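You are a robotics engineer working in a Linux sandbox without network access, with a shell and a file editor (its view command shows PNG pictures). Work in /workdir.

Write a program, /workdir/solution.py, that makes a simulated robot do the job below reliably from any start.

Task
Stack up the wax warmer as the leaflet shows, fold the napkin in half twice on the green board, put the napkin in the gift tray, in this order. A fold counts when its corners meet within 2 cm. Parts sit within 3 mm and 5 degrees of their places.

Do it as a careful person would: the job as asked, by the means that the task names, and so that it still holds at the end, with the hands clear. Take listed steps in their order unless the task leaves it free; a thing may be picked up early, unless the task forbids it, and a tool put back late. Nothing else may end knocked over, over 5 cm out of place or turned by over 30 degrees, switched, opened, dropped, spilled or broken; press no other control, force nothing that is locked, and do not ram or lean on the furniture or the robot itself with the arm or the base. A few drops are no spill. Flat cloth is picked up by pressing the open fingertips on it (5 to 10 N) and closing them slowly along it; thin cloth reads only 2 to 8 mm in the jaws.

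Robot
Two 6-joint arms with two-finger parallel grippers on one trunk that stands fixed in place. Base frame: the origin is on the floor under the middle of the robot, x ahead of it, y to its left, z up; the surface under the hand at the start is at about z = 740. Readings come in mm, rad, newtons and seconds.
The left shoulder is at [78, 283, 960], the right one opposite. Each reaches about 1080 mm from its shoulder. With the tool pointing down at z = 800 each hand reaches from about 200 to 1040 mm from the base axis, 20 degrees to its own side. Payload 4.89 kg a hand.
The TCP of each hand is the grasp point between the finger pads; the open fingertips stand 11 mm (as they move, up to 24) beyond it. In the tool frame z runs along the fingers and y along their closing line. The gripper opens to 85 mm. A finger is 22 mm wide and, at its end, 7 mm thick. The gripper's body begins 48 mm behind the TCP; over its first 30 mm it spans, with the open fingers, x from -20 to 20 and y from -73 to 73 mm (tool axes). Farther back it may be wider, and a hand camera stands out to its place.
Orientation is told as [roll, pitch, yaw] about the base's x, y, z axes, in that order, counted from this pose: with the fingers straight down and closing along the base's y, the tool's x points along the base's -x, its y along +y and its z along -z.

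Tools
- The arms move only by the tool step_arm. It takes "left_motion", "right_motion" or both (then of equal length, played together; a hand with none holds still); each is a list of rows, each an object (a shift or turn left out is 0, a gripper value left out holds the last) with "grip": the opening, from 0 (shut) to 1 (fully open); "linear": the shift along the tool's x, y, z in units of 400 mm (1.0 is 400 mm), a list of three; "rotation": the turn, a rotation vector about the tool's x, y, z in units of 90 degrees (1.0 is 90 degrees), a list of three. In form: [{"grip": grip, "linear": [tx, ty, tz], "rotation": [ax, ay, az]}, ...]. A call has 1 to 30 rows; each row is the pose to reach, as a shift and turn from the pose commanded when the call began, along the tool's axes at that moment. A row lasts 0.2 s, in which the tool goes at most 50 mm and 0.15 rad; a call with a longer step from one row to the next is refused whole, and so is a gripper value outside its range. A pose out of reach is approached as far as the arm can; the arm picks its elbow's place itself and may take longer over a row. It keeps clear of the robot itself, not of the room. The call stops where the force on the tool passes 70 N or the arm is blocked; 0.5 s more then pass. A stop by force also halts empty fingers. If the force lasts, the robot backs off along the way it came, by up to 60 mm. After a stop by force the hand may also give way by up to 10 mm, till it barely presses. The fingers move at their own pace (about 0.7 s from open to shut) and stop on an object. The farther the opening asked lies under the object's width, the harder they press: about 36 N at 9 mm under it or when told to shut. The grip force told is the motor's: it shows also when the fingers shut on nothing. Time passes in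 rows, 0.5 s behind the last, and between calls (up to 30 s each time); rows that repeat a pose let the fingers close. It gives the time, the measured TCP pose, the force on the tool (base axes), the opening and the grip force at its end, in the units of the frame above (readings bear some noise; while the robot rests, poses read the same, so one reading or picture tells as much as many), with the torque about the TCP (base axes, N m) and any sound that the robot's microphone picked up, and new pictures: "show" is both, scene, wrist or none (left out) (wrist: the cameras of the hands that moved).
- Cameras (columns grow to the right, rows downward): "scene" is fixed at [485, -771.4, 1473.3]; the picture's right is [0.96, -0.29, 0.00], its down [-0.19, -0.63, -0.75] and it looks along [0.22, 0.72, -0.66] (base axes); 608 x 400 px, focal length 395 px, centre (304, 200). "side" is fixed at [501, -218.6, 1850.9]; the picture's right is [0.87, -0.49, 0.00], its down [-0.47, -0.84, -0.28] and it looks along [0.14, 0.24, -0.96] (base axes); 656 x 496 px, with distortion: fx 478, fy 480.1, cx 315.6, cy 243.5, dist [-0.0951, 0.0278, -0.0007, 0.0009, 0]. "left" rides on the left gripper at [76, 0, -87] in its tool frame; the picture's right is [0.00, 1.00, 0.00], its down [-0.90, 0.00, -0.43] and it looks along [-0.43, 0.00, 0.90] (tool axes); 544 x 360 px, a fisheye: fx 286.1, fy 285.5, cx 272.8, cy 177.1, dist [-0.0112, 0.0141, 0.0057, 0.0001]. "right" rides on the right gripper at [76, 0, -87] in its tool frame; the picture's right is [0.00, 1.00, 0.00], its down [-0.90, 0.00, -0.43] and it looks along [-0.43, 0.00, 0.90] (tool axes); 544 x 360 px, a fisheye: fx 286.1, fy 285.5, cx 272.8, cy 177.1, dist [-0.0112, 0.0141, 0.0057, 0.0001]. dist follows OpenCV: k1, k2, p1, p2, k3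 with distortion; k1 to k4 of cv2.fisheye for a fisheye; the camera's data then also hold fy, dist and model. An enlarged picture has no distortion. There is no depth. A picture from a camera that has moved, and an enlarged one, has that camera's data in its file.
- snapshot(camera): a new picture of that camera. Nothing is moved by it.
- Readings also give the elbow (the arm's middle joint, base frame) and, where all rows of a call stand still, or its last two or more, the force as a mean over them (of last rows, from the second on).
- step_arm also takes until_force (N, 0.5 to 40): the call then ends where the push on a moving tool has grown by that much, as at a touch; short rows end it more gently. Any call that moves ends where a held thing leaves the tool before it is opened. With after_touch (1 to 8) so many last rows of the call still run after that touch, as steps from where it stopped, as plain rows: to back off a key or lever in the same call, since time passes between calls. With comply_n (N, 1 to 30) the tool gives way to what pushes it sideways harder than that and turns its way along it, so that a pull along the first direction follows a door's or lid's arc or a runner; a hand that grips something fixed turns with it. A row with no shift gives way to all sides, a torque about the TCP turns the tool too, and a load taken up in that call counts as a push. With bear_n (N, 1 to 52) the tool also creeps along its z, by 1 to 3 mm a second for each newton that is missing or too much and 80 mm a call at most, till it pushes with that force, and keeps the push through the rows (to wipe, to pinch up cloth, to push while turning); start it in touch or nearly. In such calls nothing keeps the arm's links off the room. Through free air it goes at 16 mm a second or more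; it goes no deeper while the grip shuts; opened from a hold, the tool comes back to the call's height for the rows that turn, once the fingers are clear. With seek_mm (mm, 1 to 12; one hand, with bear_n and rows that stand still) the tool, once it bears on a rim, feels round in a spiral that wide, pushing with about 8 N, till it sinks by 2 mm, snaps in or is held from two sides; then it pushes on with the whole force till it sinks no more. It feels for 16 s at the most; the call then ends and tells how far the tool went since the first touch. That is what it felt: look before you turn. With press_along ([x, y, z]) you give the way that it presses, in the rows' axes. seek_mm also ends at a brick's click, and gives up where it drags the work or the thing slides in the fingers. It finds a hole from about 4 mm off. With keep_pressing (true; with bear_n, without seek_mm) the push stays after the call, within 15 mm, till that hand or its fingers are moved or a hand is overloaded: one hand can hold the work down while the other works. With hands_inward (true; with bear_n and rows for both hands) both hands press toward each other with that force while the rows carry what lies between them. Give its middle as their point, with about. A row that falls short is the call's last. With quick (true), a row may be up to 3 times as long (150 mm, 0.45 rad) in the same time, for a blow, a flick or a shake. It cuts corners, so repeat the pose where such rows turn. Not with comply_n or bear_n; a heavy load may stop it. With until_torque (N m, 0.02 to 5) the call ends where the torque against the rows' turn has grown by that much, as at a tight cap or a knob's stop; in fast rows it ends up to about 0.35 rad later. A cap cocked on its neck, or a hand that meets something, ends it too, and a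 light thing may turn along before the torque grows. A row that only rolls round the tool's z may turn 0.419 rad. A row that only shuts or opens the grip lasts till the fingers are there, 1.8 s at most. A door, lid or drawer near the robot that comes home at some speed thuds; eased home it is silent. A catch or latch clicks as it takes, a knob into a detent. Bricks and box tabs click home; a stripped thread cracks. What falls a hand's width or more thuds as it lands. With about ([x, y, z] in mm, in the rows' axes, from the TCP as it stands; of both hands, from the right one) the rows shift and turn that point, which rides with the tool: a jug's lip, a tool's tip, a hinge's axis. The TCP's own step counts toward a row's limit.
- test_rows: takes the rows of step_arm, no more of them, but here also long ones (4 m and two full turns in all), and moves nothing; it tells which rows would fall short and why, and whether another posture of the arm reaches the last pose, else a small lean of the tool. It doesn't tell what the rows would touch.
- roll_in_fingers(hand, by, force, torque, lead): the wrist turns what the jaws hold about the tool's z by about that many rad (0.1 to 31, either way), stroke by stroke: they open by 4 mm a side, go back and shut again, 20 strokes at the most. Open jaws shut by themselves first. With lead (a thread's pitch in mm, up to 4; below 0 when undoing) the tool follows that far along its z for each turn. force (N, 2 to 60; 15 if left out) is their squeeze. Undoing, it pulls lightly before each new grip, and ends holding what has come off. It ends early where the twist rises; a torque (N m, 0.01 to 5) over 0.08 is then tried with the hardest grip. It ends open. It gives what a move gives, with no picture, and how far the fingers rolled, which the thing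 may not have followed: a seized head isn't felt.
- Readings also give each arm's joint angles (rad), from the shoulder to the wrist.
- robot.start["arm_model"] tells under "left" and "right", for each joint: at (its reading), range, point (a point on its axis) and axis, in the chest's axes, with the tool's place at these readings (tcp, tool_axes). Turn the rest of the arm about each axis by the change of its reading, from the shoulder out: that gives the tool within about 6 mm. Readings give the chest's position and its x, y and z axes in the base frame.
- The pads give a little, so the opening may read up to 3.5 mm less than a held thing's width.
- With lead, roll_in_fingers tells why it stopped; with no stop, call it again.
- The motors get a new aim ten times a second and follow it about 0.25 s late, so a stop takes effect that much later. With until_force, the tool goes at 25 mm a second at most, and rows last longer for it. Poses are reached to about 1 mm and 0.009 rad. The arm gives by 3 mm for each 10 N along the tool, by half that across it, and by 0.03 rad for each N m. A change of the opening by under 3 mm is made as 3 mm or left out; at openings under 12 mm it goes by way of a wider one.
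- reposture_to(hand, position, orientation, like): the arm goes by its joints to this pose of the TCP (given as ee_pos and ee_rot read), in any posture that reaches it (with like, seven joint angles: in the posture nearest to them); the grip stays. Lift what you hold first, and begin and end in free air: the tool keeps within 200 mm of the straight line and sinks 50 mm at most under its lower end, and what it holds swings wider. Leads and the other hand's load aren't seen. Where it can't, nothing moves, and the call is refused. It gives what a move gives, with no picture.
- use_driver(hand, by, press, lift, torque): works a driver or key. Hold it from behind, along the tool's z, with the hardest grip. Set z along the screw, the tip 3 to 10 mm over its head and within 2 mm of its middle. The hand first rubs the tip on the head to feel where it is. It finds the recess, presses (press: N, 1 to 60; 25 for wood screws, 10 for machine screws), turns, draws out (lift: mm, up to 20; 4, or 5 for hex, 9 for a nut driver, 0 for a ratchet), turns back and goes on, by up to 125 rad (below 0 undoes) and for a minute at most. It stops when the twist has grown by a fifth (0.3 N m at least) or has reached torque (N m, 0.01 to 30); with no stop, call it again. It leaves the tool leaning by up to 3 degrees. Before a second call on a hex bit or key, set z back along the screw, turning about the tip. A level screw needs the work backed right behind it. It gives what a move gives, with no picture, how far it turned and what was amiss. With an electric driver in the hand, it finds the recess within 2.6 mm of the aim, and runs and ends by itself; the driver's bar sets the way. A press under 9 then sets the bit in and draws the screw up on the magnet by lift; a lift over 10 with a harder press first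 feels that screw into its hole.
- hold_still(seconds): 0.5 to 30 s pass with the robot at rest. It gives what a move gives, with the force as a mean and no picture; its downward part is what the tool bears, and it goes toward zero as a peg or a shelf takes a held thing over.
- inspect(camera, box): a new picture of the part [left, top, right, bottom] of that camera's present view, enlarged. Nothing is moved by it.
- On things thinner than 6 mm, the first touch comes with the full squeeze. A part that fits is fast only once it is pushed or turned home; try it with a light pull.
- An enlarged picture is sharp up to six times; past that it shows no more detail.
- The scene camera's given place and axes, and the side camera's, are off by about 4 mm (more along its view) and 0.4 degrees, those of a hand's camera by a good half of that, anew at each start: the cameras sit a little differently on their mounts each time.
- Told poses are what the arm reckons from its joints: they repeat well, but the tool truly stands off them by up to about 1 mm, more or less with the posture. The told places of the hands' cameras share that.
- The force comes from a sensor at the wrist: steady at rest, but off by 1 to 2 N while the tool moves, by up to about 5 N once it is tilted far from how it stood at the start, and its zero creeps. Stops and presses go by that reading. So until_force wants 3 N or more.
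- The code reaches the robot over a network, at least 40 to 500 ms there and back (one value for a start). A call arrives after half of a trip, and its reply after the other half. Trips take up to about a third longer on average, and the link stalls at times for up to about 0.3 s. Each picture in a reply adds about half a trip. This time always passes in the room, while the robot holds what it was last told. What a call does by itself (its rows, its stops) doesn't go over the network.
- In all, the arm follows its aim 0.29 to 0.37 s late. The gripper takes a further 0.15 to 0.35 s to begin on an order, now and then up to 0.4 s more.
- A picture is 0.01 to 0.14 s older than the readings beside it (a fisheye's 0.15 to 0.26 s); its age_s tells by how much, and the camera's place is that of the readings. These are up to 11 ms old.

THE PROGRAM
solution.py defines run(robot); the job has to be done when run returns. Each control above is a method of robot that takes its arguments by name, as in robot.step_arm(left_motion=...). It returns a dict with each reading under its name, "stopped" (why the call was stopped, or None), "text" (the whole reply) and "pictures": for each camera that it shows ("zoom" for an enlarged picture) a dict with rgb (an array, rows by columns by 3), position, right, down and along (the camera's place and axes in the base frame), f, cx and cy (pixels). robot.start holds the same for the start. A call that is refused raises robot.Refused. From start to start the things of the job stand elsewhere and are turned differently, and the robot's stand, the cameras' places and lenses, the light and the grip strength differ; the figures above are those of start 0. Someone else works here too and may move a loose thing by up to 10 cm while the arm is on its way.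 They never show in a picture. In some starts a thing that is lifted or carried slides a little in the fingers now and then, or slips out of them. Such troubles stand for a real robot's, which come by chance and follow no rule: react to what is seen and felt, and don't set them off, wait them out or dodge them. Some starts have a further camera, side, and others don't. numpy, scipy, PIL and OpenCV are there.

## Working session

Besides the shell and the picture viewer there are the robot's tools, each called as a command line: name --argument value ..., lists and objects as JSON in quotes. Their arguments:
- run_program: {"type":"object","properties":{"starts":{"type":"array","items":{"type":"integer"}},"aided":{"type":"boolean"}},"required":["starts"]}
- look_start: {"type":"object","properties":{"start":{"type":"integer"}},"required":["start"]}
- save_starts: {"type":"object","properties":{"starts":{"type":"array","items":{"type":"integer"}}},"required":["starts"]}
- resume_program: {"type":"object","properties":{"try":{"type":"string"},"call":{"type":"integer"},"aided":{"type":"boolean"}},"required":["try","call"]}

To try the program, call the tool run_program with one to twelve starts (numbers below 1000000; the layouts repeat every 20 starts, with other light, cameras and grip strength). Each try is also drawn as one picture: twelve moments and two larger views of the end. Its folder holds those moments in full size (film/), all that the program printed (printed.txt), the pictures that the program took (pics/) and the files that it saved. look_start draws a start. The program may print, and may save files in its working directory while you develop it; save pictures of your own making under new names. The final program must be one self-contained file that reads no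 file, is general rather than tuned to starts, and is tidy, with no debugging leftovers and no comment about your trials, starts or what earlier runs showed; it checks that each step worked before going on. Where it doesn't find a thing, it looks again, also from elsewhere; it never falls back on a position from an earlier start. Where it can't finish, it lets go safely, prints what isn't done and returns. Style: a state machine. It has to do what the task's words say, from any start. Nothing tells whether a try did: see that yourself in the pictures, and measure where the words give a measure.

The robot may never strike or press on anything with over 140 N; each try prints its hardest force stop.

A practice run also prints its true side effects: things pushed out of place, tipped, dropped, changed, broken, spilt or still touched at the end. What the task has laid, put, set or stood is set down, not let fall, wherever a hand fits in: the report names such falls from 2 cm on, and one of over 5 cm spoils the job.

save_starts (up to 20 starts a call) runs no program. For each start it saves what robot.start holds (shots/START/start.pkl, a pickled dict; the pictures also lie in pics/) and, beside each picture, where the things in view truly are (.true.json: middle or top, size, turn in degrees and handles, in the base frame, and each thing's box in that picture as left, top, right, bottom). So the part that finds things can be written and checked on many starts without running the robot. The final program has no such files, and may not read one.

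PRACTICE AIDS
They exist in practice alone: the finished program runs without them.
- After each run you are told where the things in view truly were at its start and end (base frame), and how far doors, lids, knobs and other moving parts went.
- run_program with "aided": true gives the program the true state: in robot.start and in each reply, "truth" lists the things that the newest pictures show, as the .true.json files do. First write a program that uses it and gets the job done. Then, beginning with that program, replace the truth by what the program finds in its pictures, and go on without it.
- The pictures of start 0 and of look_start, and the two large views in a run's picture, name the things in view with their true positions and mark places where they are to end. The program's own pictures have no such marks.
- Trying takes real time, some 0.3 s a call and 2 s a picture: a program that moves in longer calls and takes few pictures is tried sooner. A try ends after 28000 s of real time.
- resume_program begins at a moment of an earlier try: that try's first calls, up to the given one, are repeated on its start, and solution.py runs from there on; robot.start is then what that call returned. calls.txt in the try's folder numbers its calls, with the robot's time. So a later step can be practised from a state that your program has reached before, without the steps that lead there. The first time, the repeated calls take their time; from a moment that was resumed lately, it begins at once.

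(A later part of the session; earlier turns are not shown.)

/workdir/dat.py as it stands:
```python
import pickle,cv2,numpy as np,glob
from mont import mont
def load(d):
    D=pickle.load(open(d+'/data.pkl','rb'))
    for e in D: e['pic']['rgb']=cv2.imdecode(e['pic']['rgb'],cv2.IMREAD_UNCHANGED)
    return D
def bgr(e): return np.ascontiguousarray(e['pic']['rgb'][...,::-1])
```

```bash
cd /workdir && cat src/d_flat.py src/e_rig.py
```

```text
# ---------------------------------------------------------------- finding board, napkin and tray

class Outline:
    """A flat, roughly rectangular thing. Its axes are the ones nearest to ahead and left."""

    def __init__(self, points):
        self.points = points
        angle = cv2.minAreaRect(points[:, :2].astype(np.float32))[2]
        self.yaw = (angle + 45) % 90 - 45
        self.ahead, self.left = (turn(UP, self.yaw) @ axis for axis in (AHEAD, LEFT))
        spans = points @ np.array([self.ahead, self.left]).T
        self.size = np.ptp(spans, axis=0)
        middle = spans.min(0) + self.size / 2
        self.centre = self.ahead * middle[0] + self.left * middle[1] + UP * points[0, 2]

    def corner(self, ahead, left):
        return self.points[(self.points @ (self.ahead * ahead + self.left * left)).argmax()]

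    def edge(self, start, direction, lanes=(0,)):
        """How far the outline lies from a point along a direction: the mean over lanes to its sides."""
        along, aside = (self.points - start) @ direction, (self.points - start) @ np.cross(UP, direction)
        off = [np.abs(aside - lane) for lane in lanes]
        return float(np.mean([along[d <= max(2, d.min())].max() for d in off]))

    def overhang(self, inner):
        """How far another outline sticks out over this one's rectangle."""
        spans = np.abs((inner.points - self.centre) @ np.array([self.ahead, self.left]).T)
        return float((spans - self.size / 2).max())


class FlatMap:
    """Views laid over each other as seen from above, each spot sorted by its colour."""
    KINDS = {'pale': (0, 0, 0), 'napkin': NAPKIN_COLOUR, 'board': BOARD_COLOUR, 'tray': TRAY_COLOUR}

    def __init__(self, views, centre, half, step=1.):
        self.grid, self.step = plane(centre, half, half, step), step
        seen = [view.colours(self.grid) for view in views]
        count = sum(shows.astype(np.float32) for _, shows in seen)
        colours = sum(colours * shows[..., None] for colours, shows in seen) / np.maximum(count, 1)[..., None]
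        colours = cv2.GaussianBlur(colours, (0, 0), 1)
        scores = np.array([likeness(colours, colour, (.12, .12, .6)) for colour in self.KINDS.values()])
        known = (count > 0) & (scores.max(0) > .02)
        pale = (scores.argmax(0) == 0).astype(np.uint8)
        scores[0] *= cv2.morphologyEx(pale, cv2.MORPH_OPEN, self.brush(4))     # two colours blur into a pale seam
        self.kind = np.where(known, scores.argmax(0), -1)

    def brush(self, width):
        return np.ones((int(width / self.step) | 1,) * 2, np.uint8)

    def mask(self, kind):
        return (self.kind == list(self.KINDS).index(kind)).astype(np.uint8)

    def outline(self, *kinds, least=90.):
        """The largest patch of these kinds, with stripes bridged, if it is no smaller than least squared."""
        mask = cv2.morphologyEx(sum(self.mask(kind) for kind in kinds), cv2.MORPH_OPEN, self.brush(5))
        mask = cv2.morphologyEx(mask, cv2.MORPH_CLOSE, self.brush(17))
        rim = max(cv2.findContours(mask, cv2.RETR_EXTERNAL, cv2.CHAIN_APPROX_NONE)[0], key=cv2.contourArea,
                  default=None)
        if rim is None or cv2.contourArea(rim) * self.step ** 2 < least ** 2:
            return None
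        return Outline(self.grid[rim[:, 0, 1], rim[:, 0, 0]])

    def onto_stripe(self, point, across):
        """The point, shifted across onto the napkin's stripe if one runs close by."""
        offsets = self.grid[self.mask('napkin') == 0] - point
        near = (np.abs(offsets @ across) < 22) & (np.abs(offsets @ np.cross(UP, across)) < 4)
        if near.sum() * self.step ** 2 < 20:
            return point
        return point + across * np.median(offsets[near] @ across)


# ---------------------------------------------------------------- the robot

class Rig:
    """Moves and pictures in the base frame. A pose is (TCP, tool axes, opening or None to keep it)."""

    def __init__(self, robot):
        self.robot = robot
        self.readings = dict(robot.start)
        self.cameras = {hand: Camera() for hand in HANDS}

    def call(self, tool, **arguments):
        reply = getattr(self.robot, tool)(**arguments)
        self.readings.update(reply)
        return reply

    def tcp(self, hand):
        return np.array(self.readings[hand + '_ee_pos'], float)

    def axes(self, hand):
        return tool_axes(self.readings[hand + '_ee_rot'])

    def gap(self, hand):
        return self.readings[hand + '_finger_gap']

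    def push(self, hand):
        return self.readings[hand + '_wrist_force'][2]

    def row(self, hand, tcp, axes, gap):
        now = self.axes(hand)
        row = {'linear': (now.T @ (tcp - self.tcp(hand)) / 400).tolist(),
               'rotation': (Rotation.from_matrix(now.T @ axes).as_rotvec() / (math.pi / 2)).tolist()}
        if gap is not None:
            row['grip'] = float(np.clip(gap / WIDE, 0, 1))
        return row

    def follow(self, ways, **options):
        """Run each hand through its poses. Tells why they did not get to the end, or None."""
        for first in range(0, len(next(iter(ways.values()))), 30):
            pieces = {hand: way[first:first + 30] for hand, way in ways.items()}
            rows = {hand + '_motion': [self.row(hand, *pose) for pose in piece] for hand, piece in pieces.items()}
            stopped = self.call('step_arm', **rows, **options)['stopped']
            if stopped:
                return stopped
            if any(length(self.tcp(hand) - piece[-1][0]) > 8 for hand, piece in pieces.items()):
                return 'a hand fell short of its goal'
        return None

    def move(self, goals, step=40., dwell=0, **options):
        """Take each hand straight to its pose. Tells why they did not get there, or None."""
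        turns = {hand: Rotation.from_matrix(axes @ self.axes(hand).T).as_rotvec()
                 for hand, (_, axes, _) in goals.items()}
        count = max(1, *(math.ceil(max(length(goals[hand][0] - self.tcp(hand)) / step, length(turns[hand]) / .12))
                         for hand in goals))
        shares = [min(1, i / count) for i in range(1, count + dwell + 1)]
        return self.follow({hand: [(self.tcp(hand) + (tcp - self.tcp(hand)) * share,
                                    Rotation.from_rotvec(turns[hand] * share).as_matrix() @ self.axes(hand), gap)
                                   for share in shares] for hand, (tcp, _, gap) in goals.items()}, **options)

    def go(self, goals, **options):
        """A move through free air, which has to get there."""
        if self.move(goals, **options):
            trouble = self.move(goals, **options)
            if trouble:
                raise GiveUp(trouble)

    def shift(self, hands, offset, **options):
        return self.move({hand: (self.tcp(hand) + offset, self.axes(hand), None) for hand in hands}, **options)

    def travel(self, goals, level):
        """Rise to a level, cross over and come down to the poses."""
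        low = [hand for hand in goals if self.tcp(hand)[2] < level - 5]
        if low:
            self.go({hand: (at(self.tcp(hand), level), self.axes(hand), None) for hand in low}, step=30)
        self.go({hand: (at(tcp, max(tcp[2], level)), axes, gap) for hand, (tcp, axes, gap) in goals.items()})
        if any(tcp[2] < level - 1 for tcp, _, _ in goals.values()):
            self.go(goals, step=25)

    def grip(self, hands, gap, rows=5):
        self.call('step_arm', **{hand + '_motion': [{'grip': float(np.clip(gap / WIDE, 0, 1))}] * rows
                                 for hand in hands})

    def settle(self):
        self.call('hold_still', seconds=.5)

    def view(self, hand, picture):
        return View(picture, self.tcp(hand), self.axes(hand), self.gap(hand), self.cameras[hand])

    def look(self, hand):
        self.settle()
        return self.view(hand, self.call('snapshot', camera=hand)['pictures'][hand])

    def zoom(self, hand, point, radius):
        """An enlarged picture of the surroundings of a point."""
        self.settle()
        lens = self.robot.start['pictures'][hand]
        start = self.robot.start
        wide = View(lens, np.array(start[hand + '_ee_pos']), tool_axes(start[hand + '_ee_rot']), WIDE, Camera())
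        point = wide.tcp + wide.tool @ self.axes(hand).T @ (point - self.tcp(hand))
        middle, half = wide.project(point), lens['f'] * radius / length(point - wide.eye)
        size = lens['rgb'].shape[1::-1]
        box = np.r_[np.clip(middle - half, 0, np.subtract(size, 40)), np.clip(middle + half, 40, size)]
        return self.view(hand, self.call('inspect', camera=hand, box=[int(x) for x in box])['pictures']['zoom'])

    def feel(self, hand, depth):
        """Sink until something is touched. Gives the height of the shut fingertips there, or None."""
        touched = self.shift([hand], -UP * depth, step=5, until_force=4)
        self.settle()
        return self.tcp(hand)[2] - tip_length(0) if touched else None
```

```bash
cd /workdir && cat src/f_job.py
```

```text
# ---------------------------------------------------------------- the job

class Job:
    """The state machine: each state does one step, checks it and gives the next state.

    The left hand stacks and does the exact looking; both fold; the right one takes the napkin to the tray.
    """
    MOST_VISITS = 16
    DETOURS = ((0, 0), (45, 60), (-45, -60), (45, -60), (-45, 60))          # of a repeated look
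    NUDGES = ((0, 0), (0, 0), (0, 0), (1.5, 0), (-1.5, 0))                  # after landing on a rim

    def __init__(self, robot):
        self.rig = Rig(robot)
        self.visits = Counter()
        self.attempt = 0
        self.done = []                # steps of the task that are finished
        self.table = TABLE
        self.foot = None
        self.stack = {FOOT: np.zeros(3)}   # stacked parts, each with its place from the foot's
        self.loose = {}               # places of the others
        self.hover_axes = None
        self.held = None              # place of the held part in the tool's axes
        self.landings = 0
        self.seated = self.has_slid = False
        self.home = None              # where the held part was taken from
        self.slipped_at = None
        self.board = self.napkin = self.flat = self.tray = self.spread = None

    def run(self):
        state = self.find_foot
        while state:
            key = (state.__name__, len(self.stack), len(self.done))
            self.attempt = self.visits[key]
            if self.attempt == self.MOST_VISITS:
                raise GiveUp('no success in the step "%s"' % state.__name__.replace('_', ' '))
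            self.visits[key] += 1
            state = state()

    @property
    def part(self):
        """The part whose turn it is."""
        return STACK[len(self.stack)]

    @property
    def safe_level(self):
        """A height of the TCP at which an empty hand passes over the whole warmer."""
        return self.table + 195

    @property
    def detour(self):
        return at(self.DETOURS[self.attempt % len(self.DETOURS)], 0)

    def parked(self, hand):
        return {hand: (np.array([480, 440 * SIDE[hand], self.table + 270]), down(), WIDE)}

    def look_from(self, hand, point, lean=0.):
        """A picture from high over the table; it does no harm if the hand stops a little short."""
        if self.rig.tcp(hand)[2] < self.safe_level - 5:
            self.rig.shift([hand], UP * (self.safe_level - self.rig.tcp(hand)[2]), step=30)
        self.rig.move({hand: (point, leaned_to_reach(hand, point, down(0, lean)), None)})
        return self.rig.look(hand)

    # ------------------------------------------------------------ finding the parts

    def views_of_parts(self):
        spots = ((600, 520, -10), (600, 360, -10), (600, 200, -10), (810, 200, 0), (810, 360, 0), (810, 520, 0))
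        return [self.look_from('left', at((x, y), self.table + 250) + self.detour, lean) for x, y, lean in spots]

    def find_foot(self):
        self.rig.travel({**self.parked('left'), **self.parked('right')}, self.safe_level)
        views, middle = self.views_of_parts(), at((730, 370), self.table)
        self.rig.cameras['left'].learn_table(views, plane(middle, 180, 180, 6))
        self.foot = find_parts(views, [FOOT], {}, middle, 340).get(FOOT)
        return self.find_foot if self.foot is None else self.calibrate

    def over_foot(self, height, yaw=0., gap=WIDE):
        tcp = self.foot + UP * height
        return {'left': (tcp, leaned_to_reach('left', tcp, down(yaw)), gap)}

    def calibrate(self):
        """Feel the table's height in the foot's recess, and learn how the camera sits on the hand."""
        rig = self.rig
        rig.travel(self.over_foot(125), self.safe_level)
        self.foot, quality = fit_part(rig.look('left'), FOOT, self.foot, 12)
        if quality < .5:
            return self.find_foot
        rig.go(self.over_foot(75, gap=0), step=15, dwell=3)
        floor = rig.feel('left', 65)
        views = []
        for height, yaw in ((120, 0), (120, -80), (120, 80), (200, 0)):
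            rig.go(self.over_foot(height, yaw, WIDE if views else None))
            rig.grip(['left'], WIDE, rows=1 if views else 4)
            views.append(rig.zoom('left', self.foot + UP * 10, 66))
        if floor is None or fit_part(views[0], FOOT, self.foot, 9, 9)[1] < .5:
            return self.find_foot
        self.table = floor - CUP.seat
        mount, self.foot, misfit = solve_mount(views, at(self.foot, self.table))
        if misfit > 10:
            return self.calibrate
        rig.cameras['left'].mount = mount
        return self.survey

    def find_stack(self, views):
        top = list(self.stack)[-1]
        place = find_parts(views, [top], {}, self.foot + UP * top.seat, 140).get(top)
        if place is not None:
            self.foot = at(place, self.table)

    def survey(self):
        views, wanted = self.views_of_parts(), STACK[len(self.stack):]
        self.find_stack(views)
        self.loose = find_parts(views, wanted, {FOOT: self.foot}, at((730, 340), self.table), 370)
        if self.slipped_at is not None:
            return self.find_fallen
        enough = len(self.loose) == len(wanted) or (self.attempt and self.part in self.loose)
        return self.aim if enough else self.survey

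    def find_fallen(self):
        """A part that slipped out may have come to rest on something else."""
        part, spot = self.part, at(self.slipped_at, self.table)
        views = [self.look_from('left', spot + offset + self.detour / 2 + UP * 215)
                 for offset in ((-30, 0, 0), (60, 0, 0), (20, 70, 0), (20, -70, 0))]
        lifts = np.arange(0, self.slipped_at[2] - self.table + 1, 5)
        beside = {other: place for other, place in self.loose.items() if other is not part}
        place = find_parts(views, [part], {FOOT: self.foot, **beside}, spot, 130, lifts, .1).get(part)
        if place is None and part not in self.loose:
            return self.find_fallen
        self.loose[part] = self.loose[part] if place is None else place
        return self.aim

    # ------------------------------------------------------------ stacking

    def obstacles(self, with_stack=True):
        """All that stands around the part whose turn it is."""
        places = {part: place for part, place in self.loose.items() if part is not self.part}
        if with_stack:
            places.update({part: self.foot + offset for part, offset in self.stack.items()})
        return [(place, part.radius, place[2] + part.height) for part, place in places.items()]

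    def grasp_pose(self):
        """The grasp with the most room round the hand, as upright and as straight as will do."""
        part, place = self.part, self.loose[self.part]
        opening, obstacles = part.width + 22, self.obstacles(apart(place, self.foot) > 10)
        choices = []
        for yaw, lean in itertools.product(range(-90, 91, 10), range(0, 36, 5)):
            axes = down(yaw, lean)
            tcp = tips_at(place + UP * part.hold, axes, part.width)
            ends = ((tcp, axes), (at(tcp, self.safe_level), axes), (at(self.foot, self.safe_level), down(0, lean)))
            if all(in_reach('left', *end) for end in ends):
                room = min(clearance(tcp + hand_points(opening) @ axes.T, obstacles), 12)
                choices.append((room - .04 * abs(yaw) - .3 * lean, tcp, axes, opening, lean))
        if not choices:
            raise GiveUp('the %s is out of reach' % part.name)
        _, tcp, axes, opening, lean = max(choices, key=lambda choice: choice[0])
        self.hover_axes = down(0, lean)
        return tcp, axes, opening

    def aim(self):
        """Look at the part from close above."""
        rig, part, place = self.rig, self.part, self.loose[self.part]
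        tcp, axes, _ = self.grasp_pose()
        rig.travel({'left': (at(tcp, place[2] + part.rims[0][1] + 85), axes, WIDE)}, self.safe_level)
        perched = place[2] > self.table + 7
        seen = find_parts([rig.look('left')], [part], {}, place, 30, least=.05 if perched else .12).get(part)
        if seen is None:
            return self.survey
        if apart(seen, place) > 12:
            self.loose[part] = seen
            return self.aim
        view = rig.zoom('left', seen + UP * part.height / 2, part.radius + 26)
        self.loose[part], quality = fit_part(view, part, seen, 5, 0 if place[2] == self.table else 4.5)
        return self.grasp if quality > (.3 if perched else .45) else self.survey

    def grasp(self):
        """Come down gently, see that the part is still between the fingers, and take it."""
        rig, part, place = self.rig, self.part, self.loose[self.part]
        perched = place[2] > self.table + 7
        tcp, axes, opening = self.grasp_pose()
        above = {'left': (at(tcp, rig.tcp('left')[2]), axes, opening)}
        if np.trace(axes.T @ rig.axes('left')) < 2.9:
            rig.travel(above, self.safe_level)
        rig.go(above, dwell=2)
        if rig.move({'left': (tcp, axes, None)}, step=10, until_force=5):
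            if not perched or rig.tcp('left')[2] > tcp[2] + part.rims[0][1] - part.hold:
                return self.survey
            rig.shift(['left'], UP * 3)
        seen, quality = fit_part(rig.look('left'), part, place, 5)
        if not perched and (quality < .4 or apart(seen, place) > 4):
            return self.survey
        rig.grip(['left'], part.width - 12)
        if not self.holding():
            rig.grip(['left'], opening)
            return self.survey
        self.held = rig.axes('left').T @ (place - rig.tcp('left')) * (1, 0, 1)
        self.landings, self.slipped_at = 0, None
        if perched:
            return self.set_aside
        self.home = place
        return self.carry

    def holding(self):
        return abs(self.rig.gap('left') - self.part.width) < 4

    def lost_part(self):
        self.slipped_at, self.held = self.held_place(), None
        self.rig.grip(['left'], self.part.width + 12)
        return self.survey

    def hold_at(self, underside, axes):
        return {'left': (underside - axes @ self.held, axes, None)}

    def held_place(self):
        return self.rig.tcp('left') + self.rig.axes('left') @ self.held

    def over_stack(self):
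        """Where the held part's underside is when it hovers over the part that is to bear it."""
        bearer = [part for part in self.stack if part.radius > self.part.radius - 4][-1]
        top = max(part.seat + part.height for part in self.stack)
        return at(self.foot + self.stack[bearer], self.table + top + 8)

    def carrying_way(self, end, end_axes):
        """Poses that bring the held part to a place: low, and round other things rather than over them."""
        start, axes, obstacles = self.held_place(), self.rig.axes('left'), self.obstacles()
        twist = Rotation.from_matrix(end_axes @ axes.T).as_rotvec()
        shares = np.linspace(0, 1, 61)

        def turned(share):
            return Rotation.from_rotvec(share * twist).as_matrix() @ axes

        hand, rim = hand_points(self.part.width) - self.held, SPOKES[::8] * self.part.radius
        load = np.array([np.vstack([hand @ turned(share).T, rim]) for share in shares])

        def way_by(corner):
            legs = np.cumsum([0, apart(start, corner) + 1e-6, apart(corner, end) + 1e-6])
            way = resample([at(point, self.table + 15) for point in (start, corner, end)], legs, len(shares))
            lift = lift_needed(way[:, None] + load, obstacles)
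            return legs[2] * (1 + 4 * np.mean(lift > 0)), way + UP * maximum_filter1d(lift, 3)[:, None]

        known = np.array([start, end, *(place for place, _, _ in obstacles)])
        corners = [(start + end) / 2, *itertools.product(*np.linspace(known.min(0), known.max(0), 9).T[:2])]
        way = min(map(way_by, corners), key=lambda choice: choice[0])[1]
        way[:, 2] = np.maximum(way[:, 2], (start[2] + 15) * (np.linalg.norm((way - start)[:, :2], axis=1) < 40))
        way = np.c_[np.vstack([start, way, end]), np.r_[0, shares, 1]]
        steps = np.diff(way, axis=0)
        rows = np.cumsum([0, *np.maximum(np.linalg.norm(steps[:, :3], axis=1) / 16, steps[:, 3] * length(twist) / .1)])
        return [(point[:3] - turned(point[3]) @ self.held, turned(point[3]), None)
                for point in resample(way, rows, math.ceil(rows[-1]) + 1)[1:]]

    def carry(self):
        trouble = self.rig.follow({'left': self.carrying_way(self.over_stack(), self.hover_axes)})
        if not self.holding():
            return self.lost_part()
        return self.carry if trouble else self.align

    def put_back(self):
        """Stand the held part where it was taken from. Tells whether it stayed in the fingers till then."""
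        rig = self.rig
        rig.follow({'left': self.carrying_way(self.home + UP * 25, rig.axes('left'))})
        if not self.holding():
            return False
        rig.shift(['left'], UP * (self.table - 12 - self.held_place()[2]), step=5, until_force=4)
        self.loose[self.part], self.held = at(self.held_place(), self.table), None
        rig.grip(['left'], self.part.width + 16)
        return True

    def set_aside(self):
        """A part that may sit askew in the fingers is stood on the table and taken anew."""
        return self.aim if self.put_back() else self.lost_part()

    def align(self):
        """See the held part and the foot in one picture, and bring the one over the other."""
        rig, part = self.rig, self.part
        view = rig.zoom('left', self.held_place() + UP * (part.rims[0][1] / 2 - 20), 72)
        if not self.holding():
            return self.lost_part()
        foot, quality = fit_part(view, FOOT, self.foot, 9, near_half=True)
        if quality < .55:
            self.find_stack([self.look_from('left', self.foot + offset + UP * 260)
                             for offset in (AHEAD * -60, LEFT * 70, LEFT * -70, AHEAD * 70)])
            return self.carry
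        self.foot = foot
        free, free_quality = fit_part(view, part, self.held_place(), 7.5, 7.5)
        kept = self.held_place() + view.tool[:, 1] * ((free - self.held_place()) @ view.tool[:, 1])
        self.has_slid = free_quality > fit_part(view, part, kept, 0)[1] + .1
        self.held = view.tool.T @ ((free if self.has_slid else kept) - view.tcp)
        rig.go(self.hold_at(self.over_stack() + at(self.NUDGES[self.landings], 0), self.hover_axes), dwell=2)
        return self.lower

    def lower(self):
        """Set the part down; the height at which it touches tells whether it is home."""
        rig, part, hover = self.rig, self.part, self.held_place()
        seat = self.table + part.seat
        rig.move(self.hold_at(at(hover, seat - 6), self.hover_axes), step=5, until_force=4)
        rig.settle()
        if not self.holding():
            return self.lost_part()
        high = self.held_place()[2] - seat
        self.seated = abs(high) < 2.8
        self.landings += 1
        wedged = part is DOME and self.landings >= 3 and 0 < high < 9.5 and not self.has_slid
        if not self.seated and not wedged:            # the dome binds in the fingers and drops home once let go
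            rig.move(self.hold_at(hover, self.hover_axes), step=10)
            return self.align if self.landings < len(self.NUDGES) else self.set_aside
        rig.grip(['left'], part.width + 12)
        self.held = None
        rig.shift(['left'], UP * (part.height + 15), step=15)
        return self.check

    def see_on_stack(self, part, rise):
        """A part's place from the foot's, or None if it does not show on the stack."""
        seat = self.foot + UP * part.seat
        self.rig.go(self.over_foot(part.seat + part.rims[0][1] + 85), step=25)
        view = self.rig.zoom('left', seat - UP * part.seat / 4, 72)
        foot, foot_quality = fit_part(view, FOOT, self.foot, 9, near_half=True)
        place, quality = fit_part(view, part, foot + UP * part.seat, 6, rise)
        if min(foot_quality, quality + .1) < .55:
            return None
        self.foot = foot
        return place - foot

    def check(self):
        part = self.part
        offset = self.see_on_stack(part, 0 if self.seated else 7.5)
        if offset is None:
            return self.survey
        if length(offset[:2]) > 2.7 or offset[2] > part.seat + 2.8:
            self.loose[part] = self.foot + offset
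            return self.grasp
        self.stack[part] = offset
        del self.loose[part]
        if len(self.stack) < len(STACK):
            return self.aim if self.part in self.loose else self.survey
        self.done.append(STEPS[0])
        return self.find_board
```

```bash
cd /workdir && cat src/g_cloth.py; cat dev.py; cat solution.py
```

```text
    # ------------------------------------------------------------ looking at the napkin

    def map_from_above(self, hand, centre, half, step=1., height=235):
        """Two looks, since in one the fingers hide the far side."""
        y = max(centre[1], -130) if hand == 'left' else centre[1]
        views = [self.look_from(hand, at((min(centre[0] + dx, 810), y), self.table + height) + self.detour / 3)
                 for dx in (-40, 55)]
        if hand == 'right' and self.tray is None:
            self.rig.cameras[hand].learn_table(views, plane(at(self.board + (225, -150, 0), self.table), 35, 150, 4))
        return FlatMap(views, centre, half, step)

    def find_board(self):
        self.rig.grip(['left'], WIDE)
        middle = at((690, -20) if self.board is None else self.board, self.table + 4)
        board = self.map_from_above('left', middle, 330, 2., 290).outline('board', 'napkin', least=200)
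        if board is None:
            return self.find_board
        self.board = board.centre
        return self.find_tray if abs(board.size[0] - board.size[1]) < 20 else self.find_board

    def see_tray(self):
        middle = self.board - LEFT * 320 if self.tray is None else self.tray.centre
        flat = self.map_from_above('right', at(middle, self.table + 20), 240, 2.)
        tray = flat.outline('tray', least=150)
        if tray is not None:
            self.tray = tray
        return tray

    def find_tray(self):
        self.rig.travel(self.parked('left'), self.safe_level)
        return self.see_napkin if self.see_tray() else self.find_tray

    def see_napkin(self):
        """How the napkin lies on the board says what is to be done next."""
        self.rig.travel(self.parked('right'), self.safe_level)
        middle = self.board if self.napkin is None else self.napkin
        self.flat = self.map_from_above('left', at(middle, self.board[2] + 2), 260)
        napkin = self.flat.outline('napkin')
        if napkin is None:
            self.napkin = None
            return self.see_napkin
        if apart(napkin.centre, middle) > 70:
            self.napkin = napkin.centre
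            return self.see_napkin
        self.napkin, self.shape = napkin.centre, napkin
        if self.spread is None:
            self.spread = napkin.size
        halved = tuple(napkin.size < .7 * self.spread)
        if halved == (False, False):
            return self.first_fold
        if halved == (True, False):
            return self.second_fold
        if halved == (True, True):
            self.done[1:] = STEPS[1:2]
            return self.to_tray
        raise GiveUp('the napkin lies crooked')

    # ------------------------------------------------------------ handling cloth

    def press(self, hands, force=7.):
        """Bear on the cloth with the open fingertips."""
        rig = self.rig
        idle = {hand: rig.push(hand) for hand in hands}
        sink = dict.fromkeys(hands, 7.)
        for _ in range(9):
            rig.follow({hand: [(rig.tcp(hand) - UP * sink[hand] * share, rig.axes(hand), None)
                               for share in (1 / 3, 2 / 3, 1, 1, 1)] for hand in hands})
            push = {hand: rig.push(hand) - idle[hand] for hand in hands}
            if all(abs(push[hand] - force) < 1.5 for hand in hands):
                return
            sink = {hand: 2.5 if push[hand] < 1.5 else (force - push[hand]) * .35 for hand in hands}

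    def pinch(self, spots, opening, slide=np.zeros(3)):
        """Pinch up the cloth at each hand's (point, axes). While the jaws shut, the hands move by slide."""
        rig = self.rig
        for height in (45, 6):
            rig.go({hand: (tips_at(point + UP * height, axes), axes, opening) for hand, (point, axes) in spots.items()},
                   dwell=2)
        self.press(spots)
        gaps = [*np.arange(opening - 4, 11, -4), 6, 0, 0, 0]
        rig.follow({hand: [(rig.tcp(hand) - rig.axes(hand)[:, 2] * (tip_length(gap) - tip_length(opening))
                            + slide * (1 - gap / opening), rig.axes(hand), gap) for gap in gaps] for hand in spots})
        rig.grip(spots, 0, rows=6)
        if self.pinched(spots):
            return True
        self.let_cloth_go(spots)
        return False

    def pinched(self, hands):
        return all(self.rig.gap(hand) > .7 for hand in hands)

    def draw(self, ways):
        """Follow the ways with pinched cloth, going on after a stop as long as the cloth is still held."""
        for _ in range(4):
            if self.rig.follow(ways) is None or not self.pinched(ways):
                break
            hand = next(iter(ways))
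            reached = int(np.argmin([length(pose[0] - self.rig.tcp(hand)) for pose in ways[hand]]))
            ways = {hand: way[reached:] for hand, way in ways.items()}

    def let_cloth_go(self, hands, opening=34.):
        rig = self.rig
        rise = {hand: UP * (2 + opening / 8 * abs(rig.axes(hand)[2, 1])) for hand in hands}
        rig.follow({hand: [(rig.tcp(hand) + rise[hand] * i, rig.axes(hand), opening * i / 4)
                           for i in (1, 2, 3, 4, 4, 4)] for hand in hands})
        rig.shift(hands, UP * 50, step=12)

    def laying_ways(self, starts, run, tilt, last_height):
        """Ways on which a hanging fold is drawn along and lowered, the fingers trailing by tilt."""
        hinge = turn(np.cross(UP, run), tilt)
        shares = np.linspace(0, 1, 25)
        heights = np.interp(shares, [0, .4, 1], [143, 103, last_height])
        return {hand: [(tips_at(point + run * share + UP * height, hinge @ axes), hinge @ axes, None)
                       for share, height in zip(shares, heights)] for hand, (point, axes) in starts.items()}

    def hang_and_lay(self, spots, choices):
        """Lift the pinched line until both halves hang, then lay them along the first ways in reach."""
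        rig = self.rig
        ways = next((ways for ways in choices
                     if all(in_reach(hand, *pose[:2]) for hand in ways for pose in ways[hand])), choices[-1])
        for height, step in ((40, 6), (146, 12)):
            rig.go({hand: (tips_at(point + UP * height, axes), axes, None) for hand, (point, axes) in spots.items()},
                   step=step)
        rig.go({hand: way[0] for hand, way in ways.items()}, step=12, dwell=4)
        self.draw({hand: way[1:] for hand, way in ways.items()})
        self.let_cloth_go(spots)

    # ------------------------------------------------------------ folding

    def first_fold(self):
        """Take the middles of the left and right edges; the fold comes to lie on the far side."""
        napkin, level = self.shape, self.board[2] + 1
        middles = {hand: at(napkin.corner(1, SIDE[hand]) + napkin.corner(-1, SIDE[hand]), 2 * level) / 2
                   for hand in HANDS}
        across = unit(middles['left'] - middles['right'])
        spots = {hand: (middle + across * SIDE[hand] * (napkin.edge(middle, across * SIDE[hand]) - 17),
                        down(heading(across))) for hand, middle in middles.items()}
        self.rig.travel({hand: (tips_at(point + UP * 130, axes), axes, None) for hand, (point, axes) in spots.items()},
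                        self.safe_level)
        if self.pinch(spots, 40):
            half = apart(spots['left'][0], spots['right'][0]) / 2
            middle = at((np.clip(480, self.board[0] - 180, self.board[0] - 100), self.board[1] - 15), level)
            starts = {hand: (middle + LEFT * SIDE[hand] * half, down(90)) for hand in HANDS}
            self.hang_and_lay(spots, [self.laying_ways(starts, AHEAD * 150, tilt, 7) for tilt in range(30, -1, -5)])
            self.napkin = middle + AHEAD * 85
        return self.see_napkin

    def second_fold(self):
        """Take both ends of the strip's middle line; the fold comes to lie on the tray's side."""
        rig, strip, level = self.rig, self.shape, self.board[2] + 3
        spots = {}
        for hand, end, inset, lean in (('right', 1, 12, -4), ('left', -1, 19, 24)):
            outward = strip.ahead * end
            inside = self.flat.onto_stripe(strip.centre + outward * (strip.size[0] / 2 - 20), strip.left)
            point = inside + outward * (strip.edge(inside, outward, (-20, 20)) - inset)
            spots[hand] = (at(point, level), down(strip.yaw, lean))
        above = {hand: (tips_at(point + UP * 110, axes), axes, None) for hand, (point, axes) in spots.items()}
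        rig.travel({**above, 'left': (above['left'][0] + LEFT * 200 + UP * 60, *above['left'][1:])}, self.safe_level)
        rig.go(above)
        if self.pinch(spots, 42):
            half = apart(spots['left'][0], spots['right'][0]) / 2
            fold_y = max(self.board[1] - 125, -225)
            choices = []
            for x in np.linspace(np.clip(self.tray.centre[0], self.board[0] - 85, self.board[0] + 85),
                                 self.board[0] - 85, 12):
                starts = {'right': (at((x + half, fold_y + 190), level - 2), down(0, -4)),
                          'left': (at((x - half, fold_y + 190), level - 2), down(0, 24))}
                choices.append(self.laying_ways(starts, LEFT * -190, 30, 10))
            self.hang_and_lay(spots, choices)
            self.napkin = (rig.tcp('left') + rig.tcp('right')) / 2 + LEFT * 80
            rig.go({'right': (rig.tcp('right') + (0, -150, 100), down(), None),
                    'left': (rig.tcp('left') + UP * 100, down(), None)})
        return self.see_napkin

    # ------------------------------------------------------------ into the tray

    def to_tray(self):
        """Pinch the middle of the second fold and draw the napkin flat over the tray's rim."""
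        rig, napkin, level = self.rig, self.shape, self.board[2] + 1
        rig.travel(self.parked('left'), self.safe_level)
        if not self.see_tray():
            return self.to_tray
        opening, axes = 42, down(napkin.yaw)
        grip = at(napkin.centre - napkin.left * (napkin.edge(napkin.centre, -napkin.left, (-10, 0, 10)) - 22), level)
        spots = {'right': (grip - napkin.left * opening / 2, axes)}
        rig.travel({'right': (tips_at(spots['right'][0] + UP * 110, axes), axes, None)}, self.safe_level)
        if not self.pinch(spots, opening, napkin.left * opening / 2):
            return self.see_napkin
        goal = at(self.tray.centre - self.tray.left * 52, level)
        distance = apart(grip, goal)
        way = []
        for share in np.linspace(0, 1, int(distance / 9) + 1)[1:]:
            height = np.interp(share * distance, [0, 40, distance - 60, distance], [0, 50, 50, 14])
            axes = down(napkin.yaw + (self.tray.yaw - napkin.yaw) * share)
            way.append((tips_at(grip + (goal - grip) * (min(1, 2 * share), share, 0) + UP * height, axes), axes, None))
        self.draw({'right': way})
        self.let_cloth_go(['right'])
        return self.check_tray

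    def check_tray(self):
        self.rig.grip(['right'], WIDE)
        flat = self.map_from_above('right', at(self.tray.centre, self.table + 10), 260)
        napkin, tray = flat.outline('napkin'), flat.outline('tray', least=150)
        if napkin is None or tray is None:
            return self.check_tray
        if tray.overhang(napkin) > 0:
            raise GiveUp('the napkin is not wholly in the tray')
        self.done.append(STEPS[2])
        return None

    # ------------------------------------------------------------ the end

    def withdraw(self):
        """Set down whatever is still held, and take the hands clear."""
        rig = self.rig
        if self.held is not None:
            self.put_back()
        hands = [hand for hand in HANDS if .7 < rig.gap(hand) < 10]
        if hands:
            rig.shift(hands, UP * (self.table + 45 - min(rig.tcp(hand)[2] for hand in hands)), step=5, until_force=4)
            self.let_cloth_go(hands)
        for hand in HANDS:
            rig.shift([hand], UP * max(0, self.safe_level - rig.tcp(hand)[2]), step=25)
        rig.move({**self.parked('left'), **self.parked('right')})


def run(robot):
    job = Job(robot)
    try:
        job.run()
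    except (GiveUp, robot.Refused) as trouble:
        print('Stopped: %s.' % trouble)
    try:
        job.withdraw()
    except robot.Refused as trouble:
        print('The hands could not be taken clear: %s' % trouble)
    for step in STEPS:
        print('%s: %s' % ('Done' if step in job.done else 'NOT DONE', step))
# dev harness: logging and recording around the program
import os,re,pickle,time,traceback
_lf=open('log.txt','w')
def _f(x):
    if isinstance(x,np.ndarray): return '('+','.join('%.1f'%v for v in x.ravel())+')'
    if isinstance(x,(float,np.floating)): return '%.2f'%x
    return str(x)
def log(*a): print(*map(_f,a),file=_lf,flush=True)
def startno():
    m=re.search(r'start(\d+)',os.getcwd()); return int(m.group(1)) if m else -1
TN={FOOT:'warmer foot',CUP:'tealight cup',TEALIGHT:'tealight',SLEEVE:'warmer sleeve',COLLAR:'copper collar',DISH:'melting dish',TART:'wax tart',DOME:'pierced dome'}
G=dict(truth={},state='',D=[],calls=0,job=None,order=None)
_call=Rig.call
def _c(s,tool,**k):
    r=_call(s,tool,**k); G['calls']+=1
    for t in r.get('truth',[]):
        if 'top' in t or 'top' not in G['truth'].get(t['name'],{}): G['truth'][t['name']]=t
    if r.get('stopped') and 'as much as' not in r['stopped']: log('   STOP',r['stopped'][:150])
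    return r
Rig.call=_c
_follow=Rig.follow
def _fo(s,ways,**k):
    r=_follow(s,ways,**k)
    if r and 'short of its' in r: log('   SHORT',*[x for h in ways for x in (h,s.tcp(h),ways[h][-1][0])])
    return r
Rig.follow=_fo
_view=Rig.view
def _v(s,hand,pic):
    P=dict(pic); P['rgb']=cv2.imencode('.png',P['rgb'])[1]; c=s.cameras[hand]
    G['D'].append(dict(tag=G['state'],pic=P,pose=(s.tcp(hand),s.axes(hand)),gap=s.gap(hand),cam=(c.mount,c.table_colour),truth=dict(G['truth']),hand=hand))
    return _view(s,hand,pic)
Rig.view=_v
_fit=fit_part
def fit_part(view,part,guess,span=6.,rise=0.,**k):
    p,q=_fit(view,part,guess,span,rise,**k); t=G['truth'].get(TN[part])
    log('   fit',part.name,span,rise,p,'d',p-guess,'q',q,*(('err',p-t['centre']+UP*part.height/2,t['tilt']) if t else ())); return p,q
_ps=part_scores
def part_scores(views,part,grid,step):
    s=_ps(views,part,grid,step); G['sc'].setdefault(part,[]).append((s.copy(),grid)); return s
_fp=find_parts
def find_parts(views,wanted,*a,**k):
    G['sc']={}; r=_fp(views,wanted,*a,**k); out=[]
    for p in wanted:
        s,grid=map(np.array,zip(*G['sc'][p])); far=np.linalg.norm((grid-r[p])[...,:2],axis=-1)>14 if p in r else 1
        out+=[p.name,r[p].astype(int).tolist() if p in r else None,'%.2f/%.2f'%((s*~far).max() if p in r else 0,(s*far).max())]
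    log('   found',*out); return r
_sm=solve_mount
def solve_mount(v,f):
    r=_sm(v,f); log('   mount',r[0][:3],np.degrees(r[0][3:]),r[1],r[2]); return r
_ol=FlatMap.outline
def _o(s,*k,**kw):
    r=_ol(s,*k,**kw); log('   outline',*k,*((r.centre,r.size,r.yaw) if r else ('none',))); return r
FlatMap.outline=_o
def rel(tag):
    t=G['truth'].get('napkin')
    if not t: return
    C=np.array(t['own_corners'],float)
    if G['order'] is None:
        fi=sorted(np.argsort(C[:,0])[2:],key=lambda i:-C[i,1]); ni=sorted(np.argsort(C[:,0])[:2],key=lambda i:-C[i,1]); G['order']=[fi[0],ni[0],fi[1],ni[1]]
    C=C[G['order']][:,:2]; D=np.linalg.norm(C[:,None]-C[None],axis=2); I=lambda v:str(tuple(int(round(x)) for x in v)).replace(' ','')
    if D.max()<100: log('REL',tag,*[I(c-C[0]) for c in C[1:]],'max',int(round(D.max())))
    elif D[0,1]<100: log('F1',I(C[1]-C[0]),I(C[3]-C[2]))
_pinch=Job.pinch
def _p(s,spots,*a,**k):
    r=_pinch(s,spots,*a,**k); log('GAP',*[s.rig.gap(h) for h in spots]); return r
Job.pinch=_p
def _wrap(name):
    f=getattr(Job,name)
    def g(s):
        G['job']=s; part=STACK[len(s.stack)].name if len(s.stack)<len(STACK) else ''
        G['state']=(name+' '+part).strip(); log(G['state'],'#%d'%s.attempt,'t%.0f'%s.rig.readings['clock'],'c%d'%G['calls'])
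        if name in SAVE_AT: pickle.dump(dict(job={k:v for k,v in s.__dict__.items() if k in('board','napkin','spread','table','foot','done')},tray=s.tray and s.tray.points,cams={h:c.__dict__ for h,c in s.rig.cameras.items()},order=G['order']),open('state%d.pkl'%G['calls'],'wb'))
        if name=='lower': log('   held',s.held,'at',s.held_place()-s.over_stack())
        r=f(s)
        if name=='lower' : log('   LAND',part,s.seated,s.landings,G.get('high'))
        if name=='check' and len(s.stack)>1: p=list(s.stack)[-1]; log('   ON',p.name,s.stack[p],*([np.subtract(G['truth'][TN[p]]['centre'],G['truth'][TN[FOOT]]['centre']),G['truth'][TN[p]]['tilt']] if G['truth'] else []))
        if name in('see_napkin','check_tray'): rel(name[:3])
        return r
    g.__name__=name; setattr(Job,name,g)
_hold=Job.holding
def _h(s):
    if s.held is not None: G['high']=round(s.held_place()[2]-s.table-s.part.seat,1)
    r=_hold(s)
    if not r: log('   NOT HOLDING',s.rig.gap('left'),s.rig.tcp('left'),'home',s.home,'foot',s.foot,'t',s.rig.readings['clock'],{k:G['truth'].get(TN[s.part],{}).get(k) for k in('centre','tilt')})
    return r
Job.holding=_h
SAVE_AT=('see_napkin',)
for _n in 'find_foot calibrate survey find_fallen set_aside aim grasp carry align lower check find_board find_tray see_napkin first_fold second_fold even_corner to_tray check_tray'.split():
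    if hasattr(Job,_n): _wrap(_n)
_run=run
def run(robot):
    try: _run(robot)
    except Exception: log('Error',traceback.format_exc()); raise
    finally:
        log('END',G['job'].done,G['job'].rig.readings['clock'],'cpu',time.process_time()); pickle.dump(G['D'],open('data.pkl','wb'))
def cloth_only():
    def survey(s):
        s.stack=dict.fromkeys(STACK,np.zeros(3)); s.done.append(STEPS[0]); return s.find_board
    Job.survey=survey
def stack_only():
    def find_board(s): return None
    Job.find_board=find_board
import glob
exec(''.join(open(f).read() for f in sorted(glob.glob('/workdir/src/*.py'))))
exec(open('/workdir/dev.py').read())
stack_only()
```

```bash
cd /workdir && cat st.sh lg.sh sm.sh last.sh lib.py; ls runs | tail -20; ls runs/027*725* runs/027*/ 2>/dev/null | head -40
```

```text
#!/bin/bash
# stacking summary of the last n runs
for d in $(ls -d /workdir/runs/* | sort -V | tail -$1); do echo "== ${d##*/} $(grep -E 'LAND' $d/log.txt | awk '{printf "%s:%s ", substr($2,1,3), $NF}') surveys $(grep -c '^survey' $d/log.txt) $(grep END $d/log.txt | sed 's/.*]//')"; grep -E "NOT HOLD|STOP|SHORT|Error|^set_aside|^find_fallen" $d/log.txt | cut -c1-190 | head -${2:-6}; done
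#!/bin/bash
for d in $(ls -d /workdir/runs/* | sort -V | tail -$1); do echo "== $d"; grep -E "${2:-.}" $d/log.txt | cut -c1-170; done
#!/bin/bash
./lg.sh $1 "${2:-TILT|F1|REL|GAP[23]|stopped|Error}" | tr '\n' ' ' | sed 's/== \/workdir\/runs\//\n/g' | sed 's/REL //g; s/, /,/g'; echo
#!/bin/bash
# usage: last.sh nruns pattern cols width
F=""
for d in $(ls -d /workdir/runs/* | sort -V | tail -$1); do echo $d
cat $d/log.txt | cut -c1-200
F="$F $(ls $d/pics/*.png | grep -v /000_ | grep -E "${2:-.}")"
done
python3 /workdir/mont.py /workdir/view/a.png ${3:-4} ${4:-400} $F
import glob as _g
exec(''.join(open(f).read() for f in sorted(_g.glob('/workdir/src/*.py'))))
from dat import *
import tr
TN={FOOT:'warmer foot',CUP:'tealight cup',TEALIGHT:'tealight',SLEEVE:'warmer sleeve',COLLAR:'copper collar',DISH:'melting dish',TART:'wax tart',DOME:'pierced dome'}
def cam(m=np.zeros(6),t=np.zeros(3)):
    c=Camera(); c.mount=m; c.table_colour=t; return c
def V(e,c=None):
    if c is None: c=cam(*e['cam']) if 'cam' in e else Camera()
    if not isinstance(c,Camera): c=cam(c)
    return View(e['pic'],*e['pose'],e['gap'],c)
025_start665
025_start667
025_start686
025_start690
025_start709
025_start718
026_start720
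026_start725
026_start740
026_start745
027_start721
027_start722
027_start723
027_start724
027_start725
027_start726
027_start727
027_start728
027_start729
027_start730
runs/027_start721/:
calls.txt
data.pkl
film
film.png
log.txt
pics
printed.txt
solution.py

runs/027_start722/:
calls.txt
data.pkl
film
film.png
log.txt
pics
printed.txt
solution.py

runs/027_start723/:
calls.txt
data.pkl
film
film.png
log.txt
pics
printed.txt
solution.py

runs/027_start724/:
calls.txt
data.pkl
film
film.png
log.txt
pics
printed.txt
solution.py
```

```bash
cd /workdir && grep -n "" runs/027_start725/log.txt | sed -n '/aim copper\|aim collar/,$p' | head -90 | cut -c1-190
```

```text
65:aim collar #0 t202 c128
66:   found collar [764, 228, 739] 0.21/0.18
67:   fit collar 5 0 (768.2,223.2,739.8) d (4.2,-4.8,0.0) q 0.49 err (-4.8,-0.8,0.3) 0
68:grasp collar #0 t209 c135
69:   fit collar 5 0.00 (771.0,222.1,739.8) d (2.9,-1.1,0.0) q 0.78 err (-2.0,-1.9,0.3) 0
70:carry collar #0 t219 c140
71:align collar #0 t224 c141
72:   fit foot 9 0.00 (592.0,189.3,739.8) d (0.1,0.1,0.0) q 0.83 err (-1.0,-1.7,-0.2) 0
73:   fit collar 7.50 7.50 (597.3,188.2,827.8) d (5.4,0.0,-3.4) q 0.68 err (1.3,0.2,-3.7) 0
74:   fit collar 0 0.00 (593.1,188.8,831.2) d (1.2,0.7,0.0) q 0.57 err (-2.9,0.8,-0.3) 0
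75:lower collar #0 t228 c144
76:   held (-5.4,-0.0,32.1) at (0.1,0.1,-0.1)
77:   LAND collar False 1 -3.60
78:align collar #1 t232 c147
79:   fit foot 9 0.00 (591.2,188.8,739.8) d (-0.8,-0.5,0.0) q 0.83 err (-1.8,-1.2,-0.2) 0
80:   fit collar 7.50 7.50 (589.4,188.8,834.4) d (-1.9,-1.1,2.9) q 0.73 err (-0.6,-1.2,-1.1) 1
81:   fit collar 0 0.00 (590.9,189.7,831.6) d (-0.4,1.0,0.0) q 0.65 err (0.9,-0.3,-3.9) 1
82:lower collar #1 t236 c150
83:   held (-5.4,-1.1,32.1) at (-0.1,0.1,0.5)
84:   LAND collar False 2 -3.40
85:align collar #2 t240 c153
86:   fit foot 9 0.00 (590.6,188.7,739.8) d (-0.7,-0.1,0.0) q 0.83 err (-1.4,-1.3,-0.2) 0
87:   fit collar 7.50 7.50 (590.4,188.8,831.2) d (-0.1,-0.3,-1.0) q 0.67 err (1.4,-1.2,-4.3) 1
88:   fit collar 0 0.00 (590.1,188.5,832.3) d (-0.5,-0.3,0.0) q 0.69 err (1.1,-1.5,-3.2) 1
89:lower collar #2 t244 c156
90:   held (-5.4,-1.4,32.1) at (-0.1,0.0,0.1)
91:   LAND collar False 3 -3.60
92:align collar #3 t248 c159
93:   fit foot 9 0.00 (589.7,188.8,739.8) d (-0.9,0.1,0.0) q 0.83 err (-1.3,-1.2,-0.2) 0
94:   fit collar 7.50 7.50 (590.3,190.0,830.8) d (0.3,1.5,-0.6) q 0.66 err (1.3,0.0,-4.7) 1
95:   fit collar 0 0.00 (590.0,189.8,831.4) d (0.0,-0.2,0.0) q 0.65 err (1.0,-0.2,-4.1) 1
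96:lower collar #3 t252 c162
97:   held (-5.4,0.1,32.1) at (1.9,-0.2,0.3)
98:   LAND collar False 4 -3.50
99:align collar #4 t257 c165
100:   fit foot 9 0.00 (589.7,187.8,739.8) d (0.0,-1.0,0.0) q 0.84 err (-1.3,-1.2,-0.2) 0
101:   fit collar 7.50 7.50 (591.4,188.1,831.2) d (0.2,-0.2,-0.6) q 0.66 err (1.4,0.1,-4.3) 0
102:   fit collar 0 0.00 (591.0,188.3,831.8) d (-0.2,0.2,0.0) q 0.67 err (1.0,0.3,-3.7) 0
103:lower collar #4 t260 c168
104:   held (-5.4,-0.2,32.1) at (-1.0,0.4,-0.0)
105:   LAND collar False 5 -3.50
106:set_aside collar #0 t265 c171
107:aim collar #1 t275 c174
108:   found collar [760, 215, 739] 0.16/0.14
109:   fit collar 5 0 (764.8,218.2,739.8) d (4.3,2.5,0.0) q 0.48 err (-2.2,-5.8,0.3) 0
110:grasp collar #1 t283 c181
111:   fit collar 5 0.00 (766.0,221.7,739.8) d (1.2,3.4,0.0) q 0.80 err (-1.0,-2.3,0.3) 0
112:carry collar #1 t293 c186
113:align collar #5 t297 c187
114:   fit foot 9 0.00 (587.5,187.1,739.8) d (-2.1,-0.8,0.0) q 0.85 err (-1.5,-1.9,-0.2) 0
115:   fit collar 7.50 7.50 (592.6,187.3,826.8) d (3.0,0.2,-4.2) q 0.68 err (0.6,0.3,-4.7) 0
116:   fit collar 0 0.00 (590.2,186.3,831.0) d (0.7,-1.1,0.0) q 0.75 err (-1.8,-0.7,-0.5) 0
117:lower collar #5 t301 c190
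118:   held (-0.2,0.2,29.0) at (-0.2,-0.1,0.5)
119:   LAND collar True 1 0.10
120:check collar #0 t308 c194
121:   fit foot 9 0.00 (589.4,186.3,739.8) d (1.8,-0.8,0.0) q 0.79 err (0.4,-1.7,-0.2) 0
122:   fit collar 6 0 (588.4,185.4,816.8) d (-0.9,-0.9,0.0) q 0.80 err (-1.6,-1.6,0.3) 0
123:   ON collar (-0.9,-0.9,77.0) (1.0,-1.0,76.0) 0
124:aim dish #0 t310 c197
125:   found dish [820, 118, 739] 0.30/0.21
126:   fit dish 5 0 (817.6,113.6,739.8) d (-2.4,-4.4,0.0) q 0.70 err (-1.4,-1.4,-0.2) 0
127:grasp dish #0 t318 c204
128:   fit dish 5 0.00 (817.4,113.0,739.8) d (-0.2,-0.6,0.0) q 0.66 err (-1.6,-2.0,-0.2) 0
129:carry dish #0 t328 c209
130:align dish #0 t334 c210
131:   fit foot 9 0.00 (588.5,186.3,739.8) d (-0.8,0.0,0.0) q 0.83 err (-0.5,-1.7,-0.2) 0
132:   fit dish 7.50 7.50 (587.9,184.8,843.4) d (0.3,-1.4,0.1) q 0.67 err (-1.1,-1.2,-0.6) 0
133:   fit dish 0 0.00 (588.1,184.8,843.3) d (0.4,0.0,0.0) q 0.66 err (-0.9,-1.2,-0.7) 0
134:lower dish #0 t338 c213
135:   held (0.7,-1.4,29.7) at (0.1,-0.4,0.1)
136:   LAND dish True 1 0.10
137:check dish #0 t344 c217
138:   fit foot 9 0.00 (587.9,186.7,739.8) d (-0.7,0.4,0.0) q 0.80 err (-1.1,-1.3,-0.2) 0
139:   fit dish 6 0 (588.4,184.9,828.8) d (0.5,-1.8,0.0) q 0.64 err (-0.6,-1.1,-0.2) 0
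140:   ON dish (0.5,-1.8,89.0) (0.0,-2.0,89.0) 0
141:aim wax tart #0 t348 c220
142:   found wax tart [728, 114, 739] 0.54/0.04
143:   fit wax tart 5 0 (728.8,113.5,739.8) d (0.8,-0.5,0.0) q 0.58 err (-1.2,-1.5,-0.2) 0
144:grasp wax tart #0 t354 c226
145:   fit wax tart 5 0.00 (728.6,113.1,739.8) d (-0.1,-0.4,0.0) q 0.67 err (-1.4,-1.9,-0.2) 0
146:carry wax tart #0 t364 c231
147:align wax tart #0 t368 c232
148:   fit foot 9 0.00 (588.7,186.2,739.8) d (0.8,-0.5,0.0) q 0.82 err (-0.3,-1.8,-0.2) 0
149:   fit wax tart 7.50 7.50 (594.0,182.0,851.6) d (5.1,-2.1,-5.5) q 0.59 err (4.0,-2.0,-5.4) 0
150:   fit wax tart 0 0.00 (588.7,182.6,857.1) d (-0.2,0.7,0.0) q 0.63 err (-1.3,-1.4,0.1) 0
151:lower wax tart #0 t372 c235
152:   held (-0.3,-2.1,32.3) at (-0.1,-0.2,0.1)
153:   LAND wax tart True 1 -0.20
154:check wax tart #0 t378 c239
```

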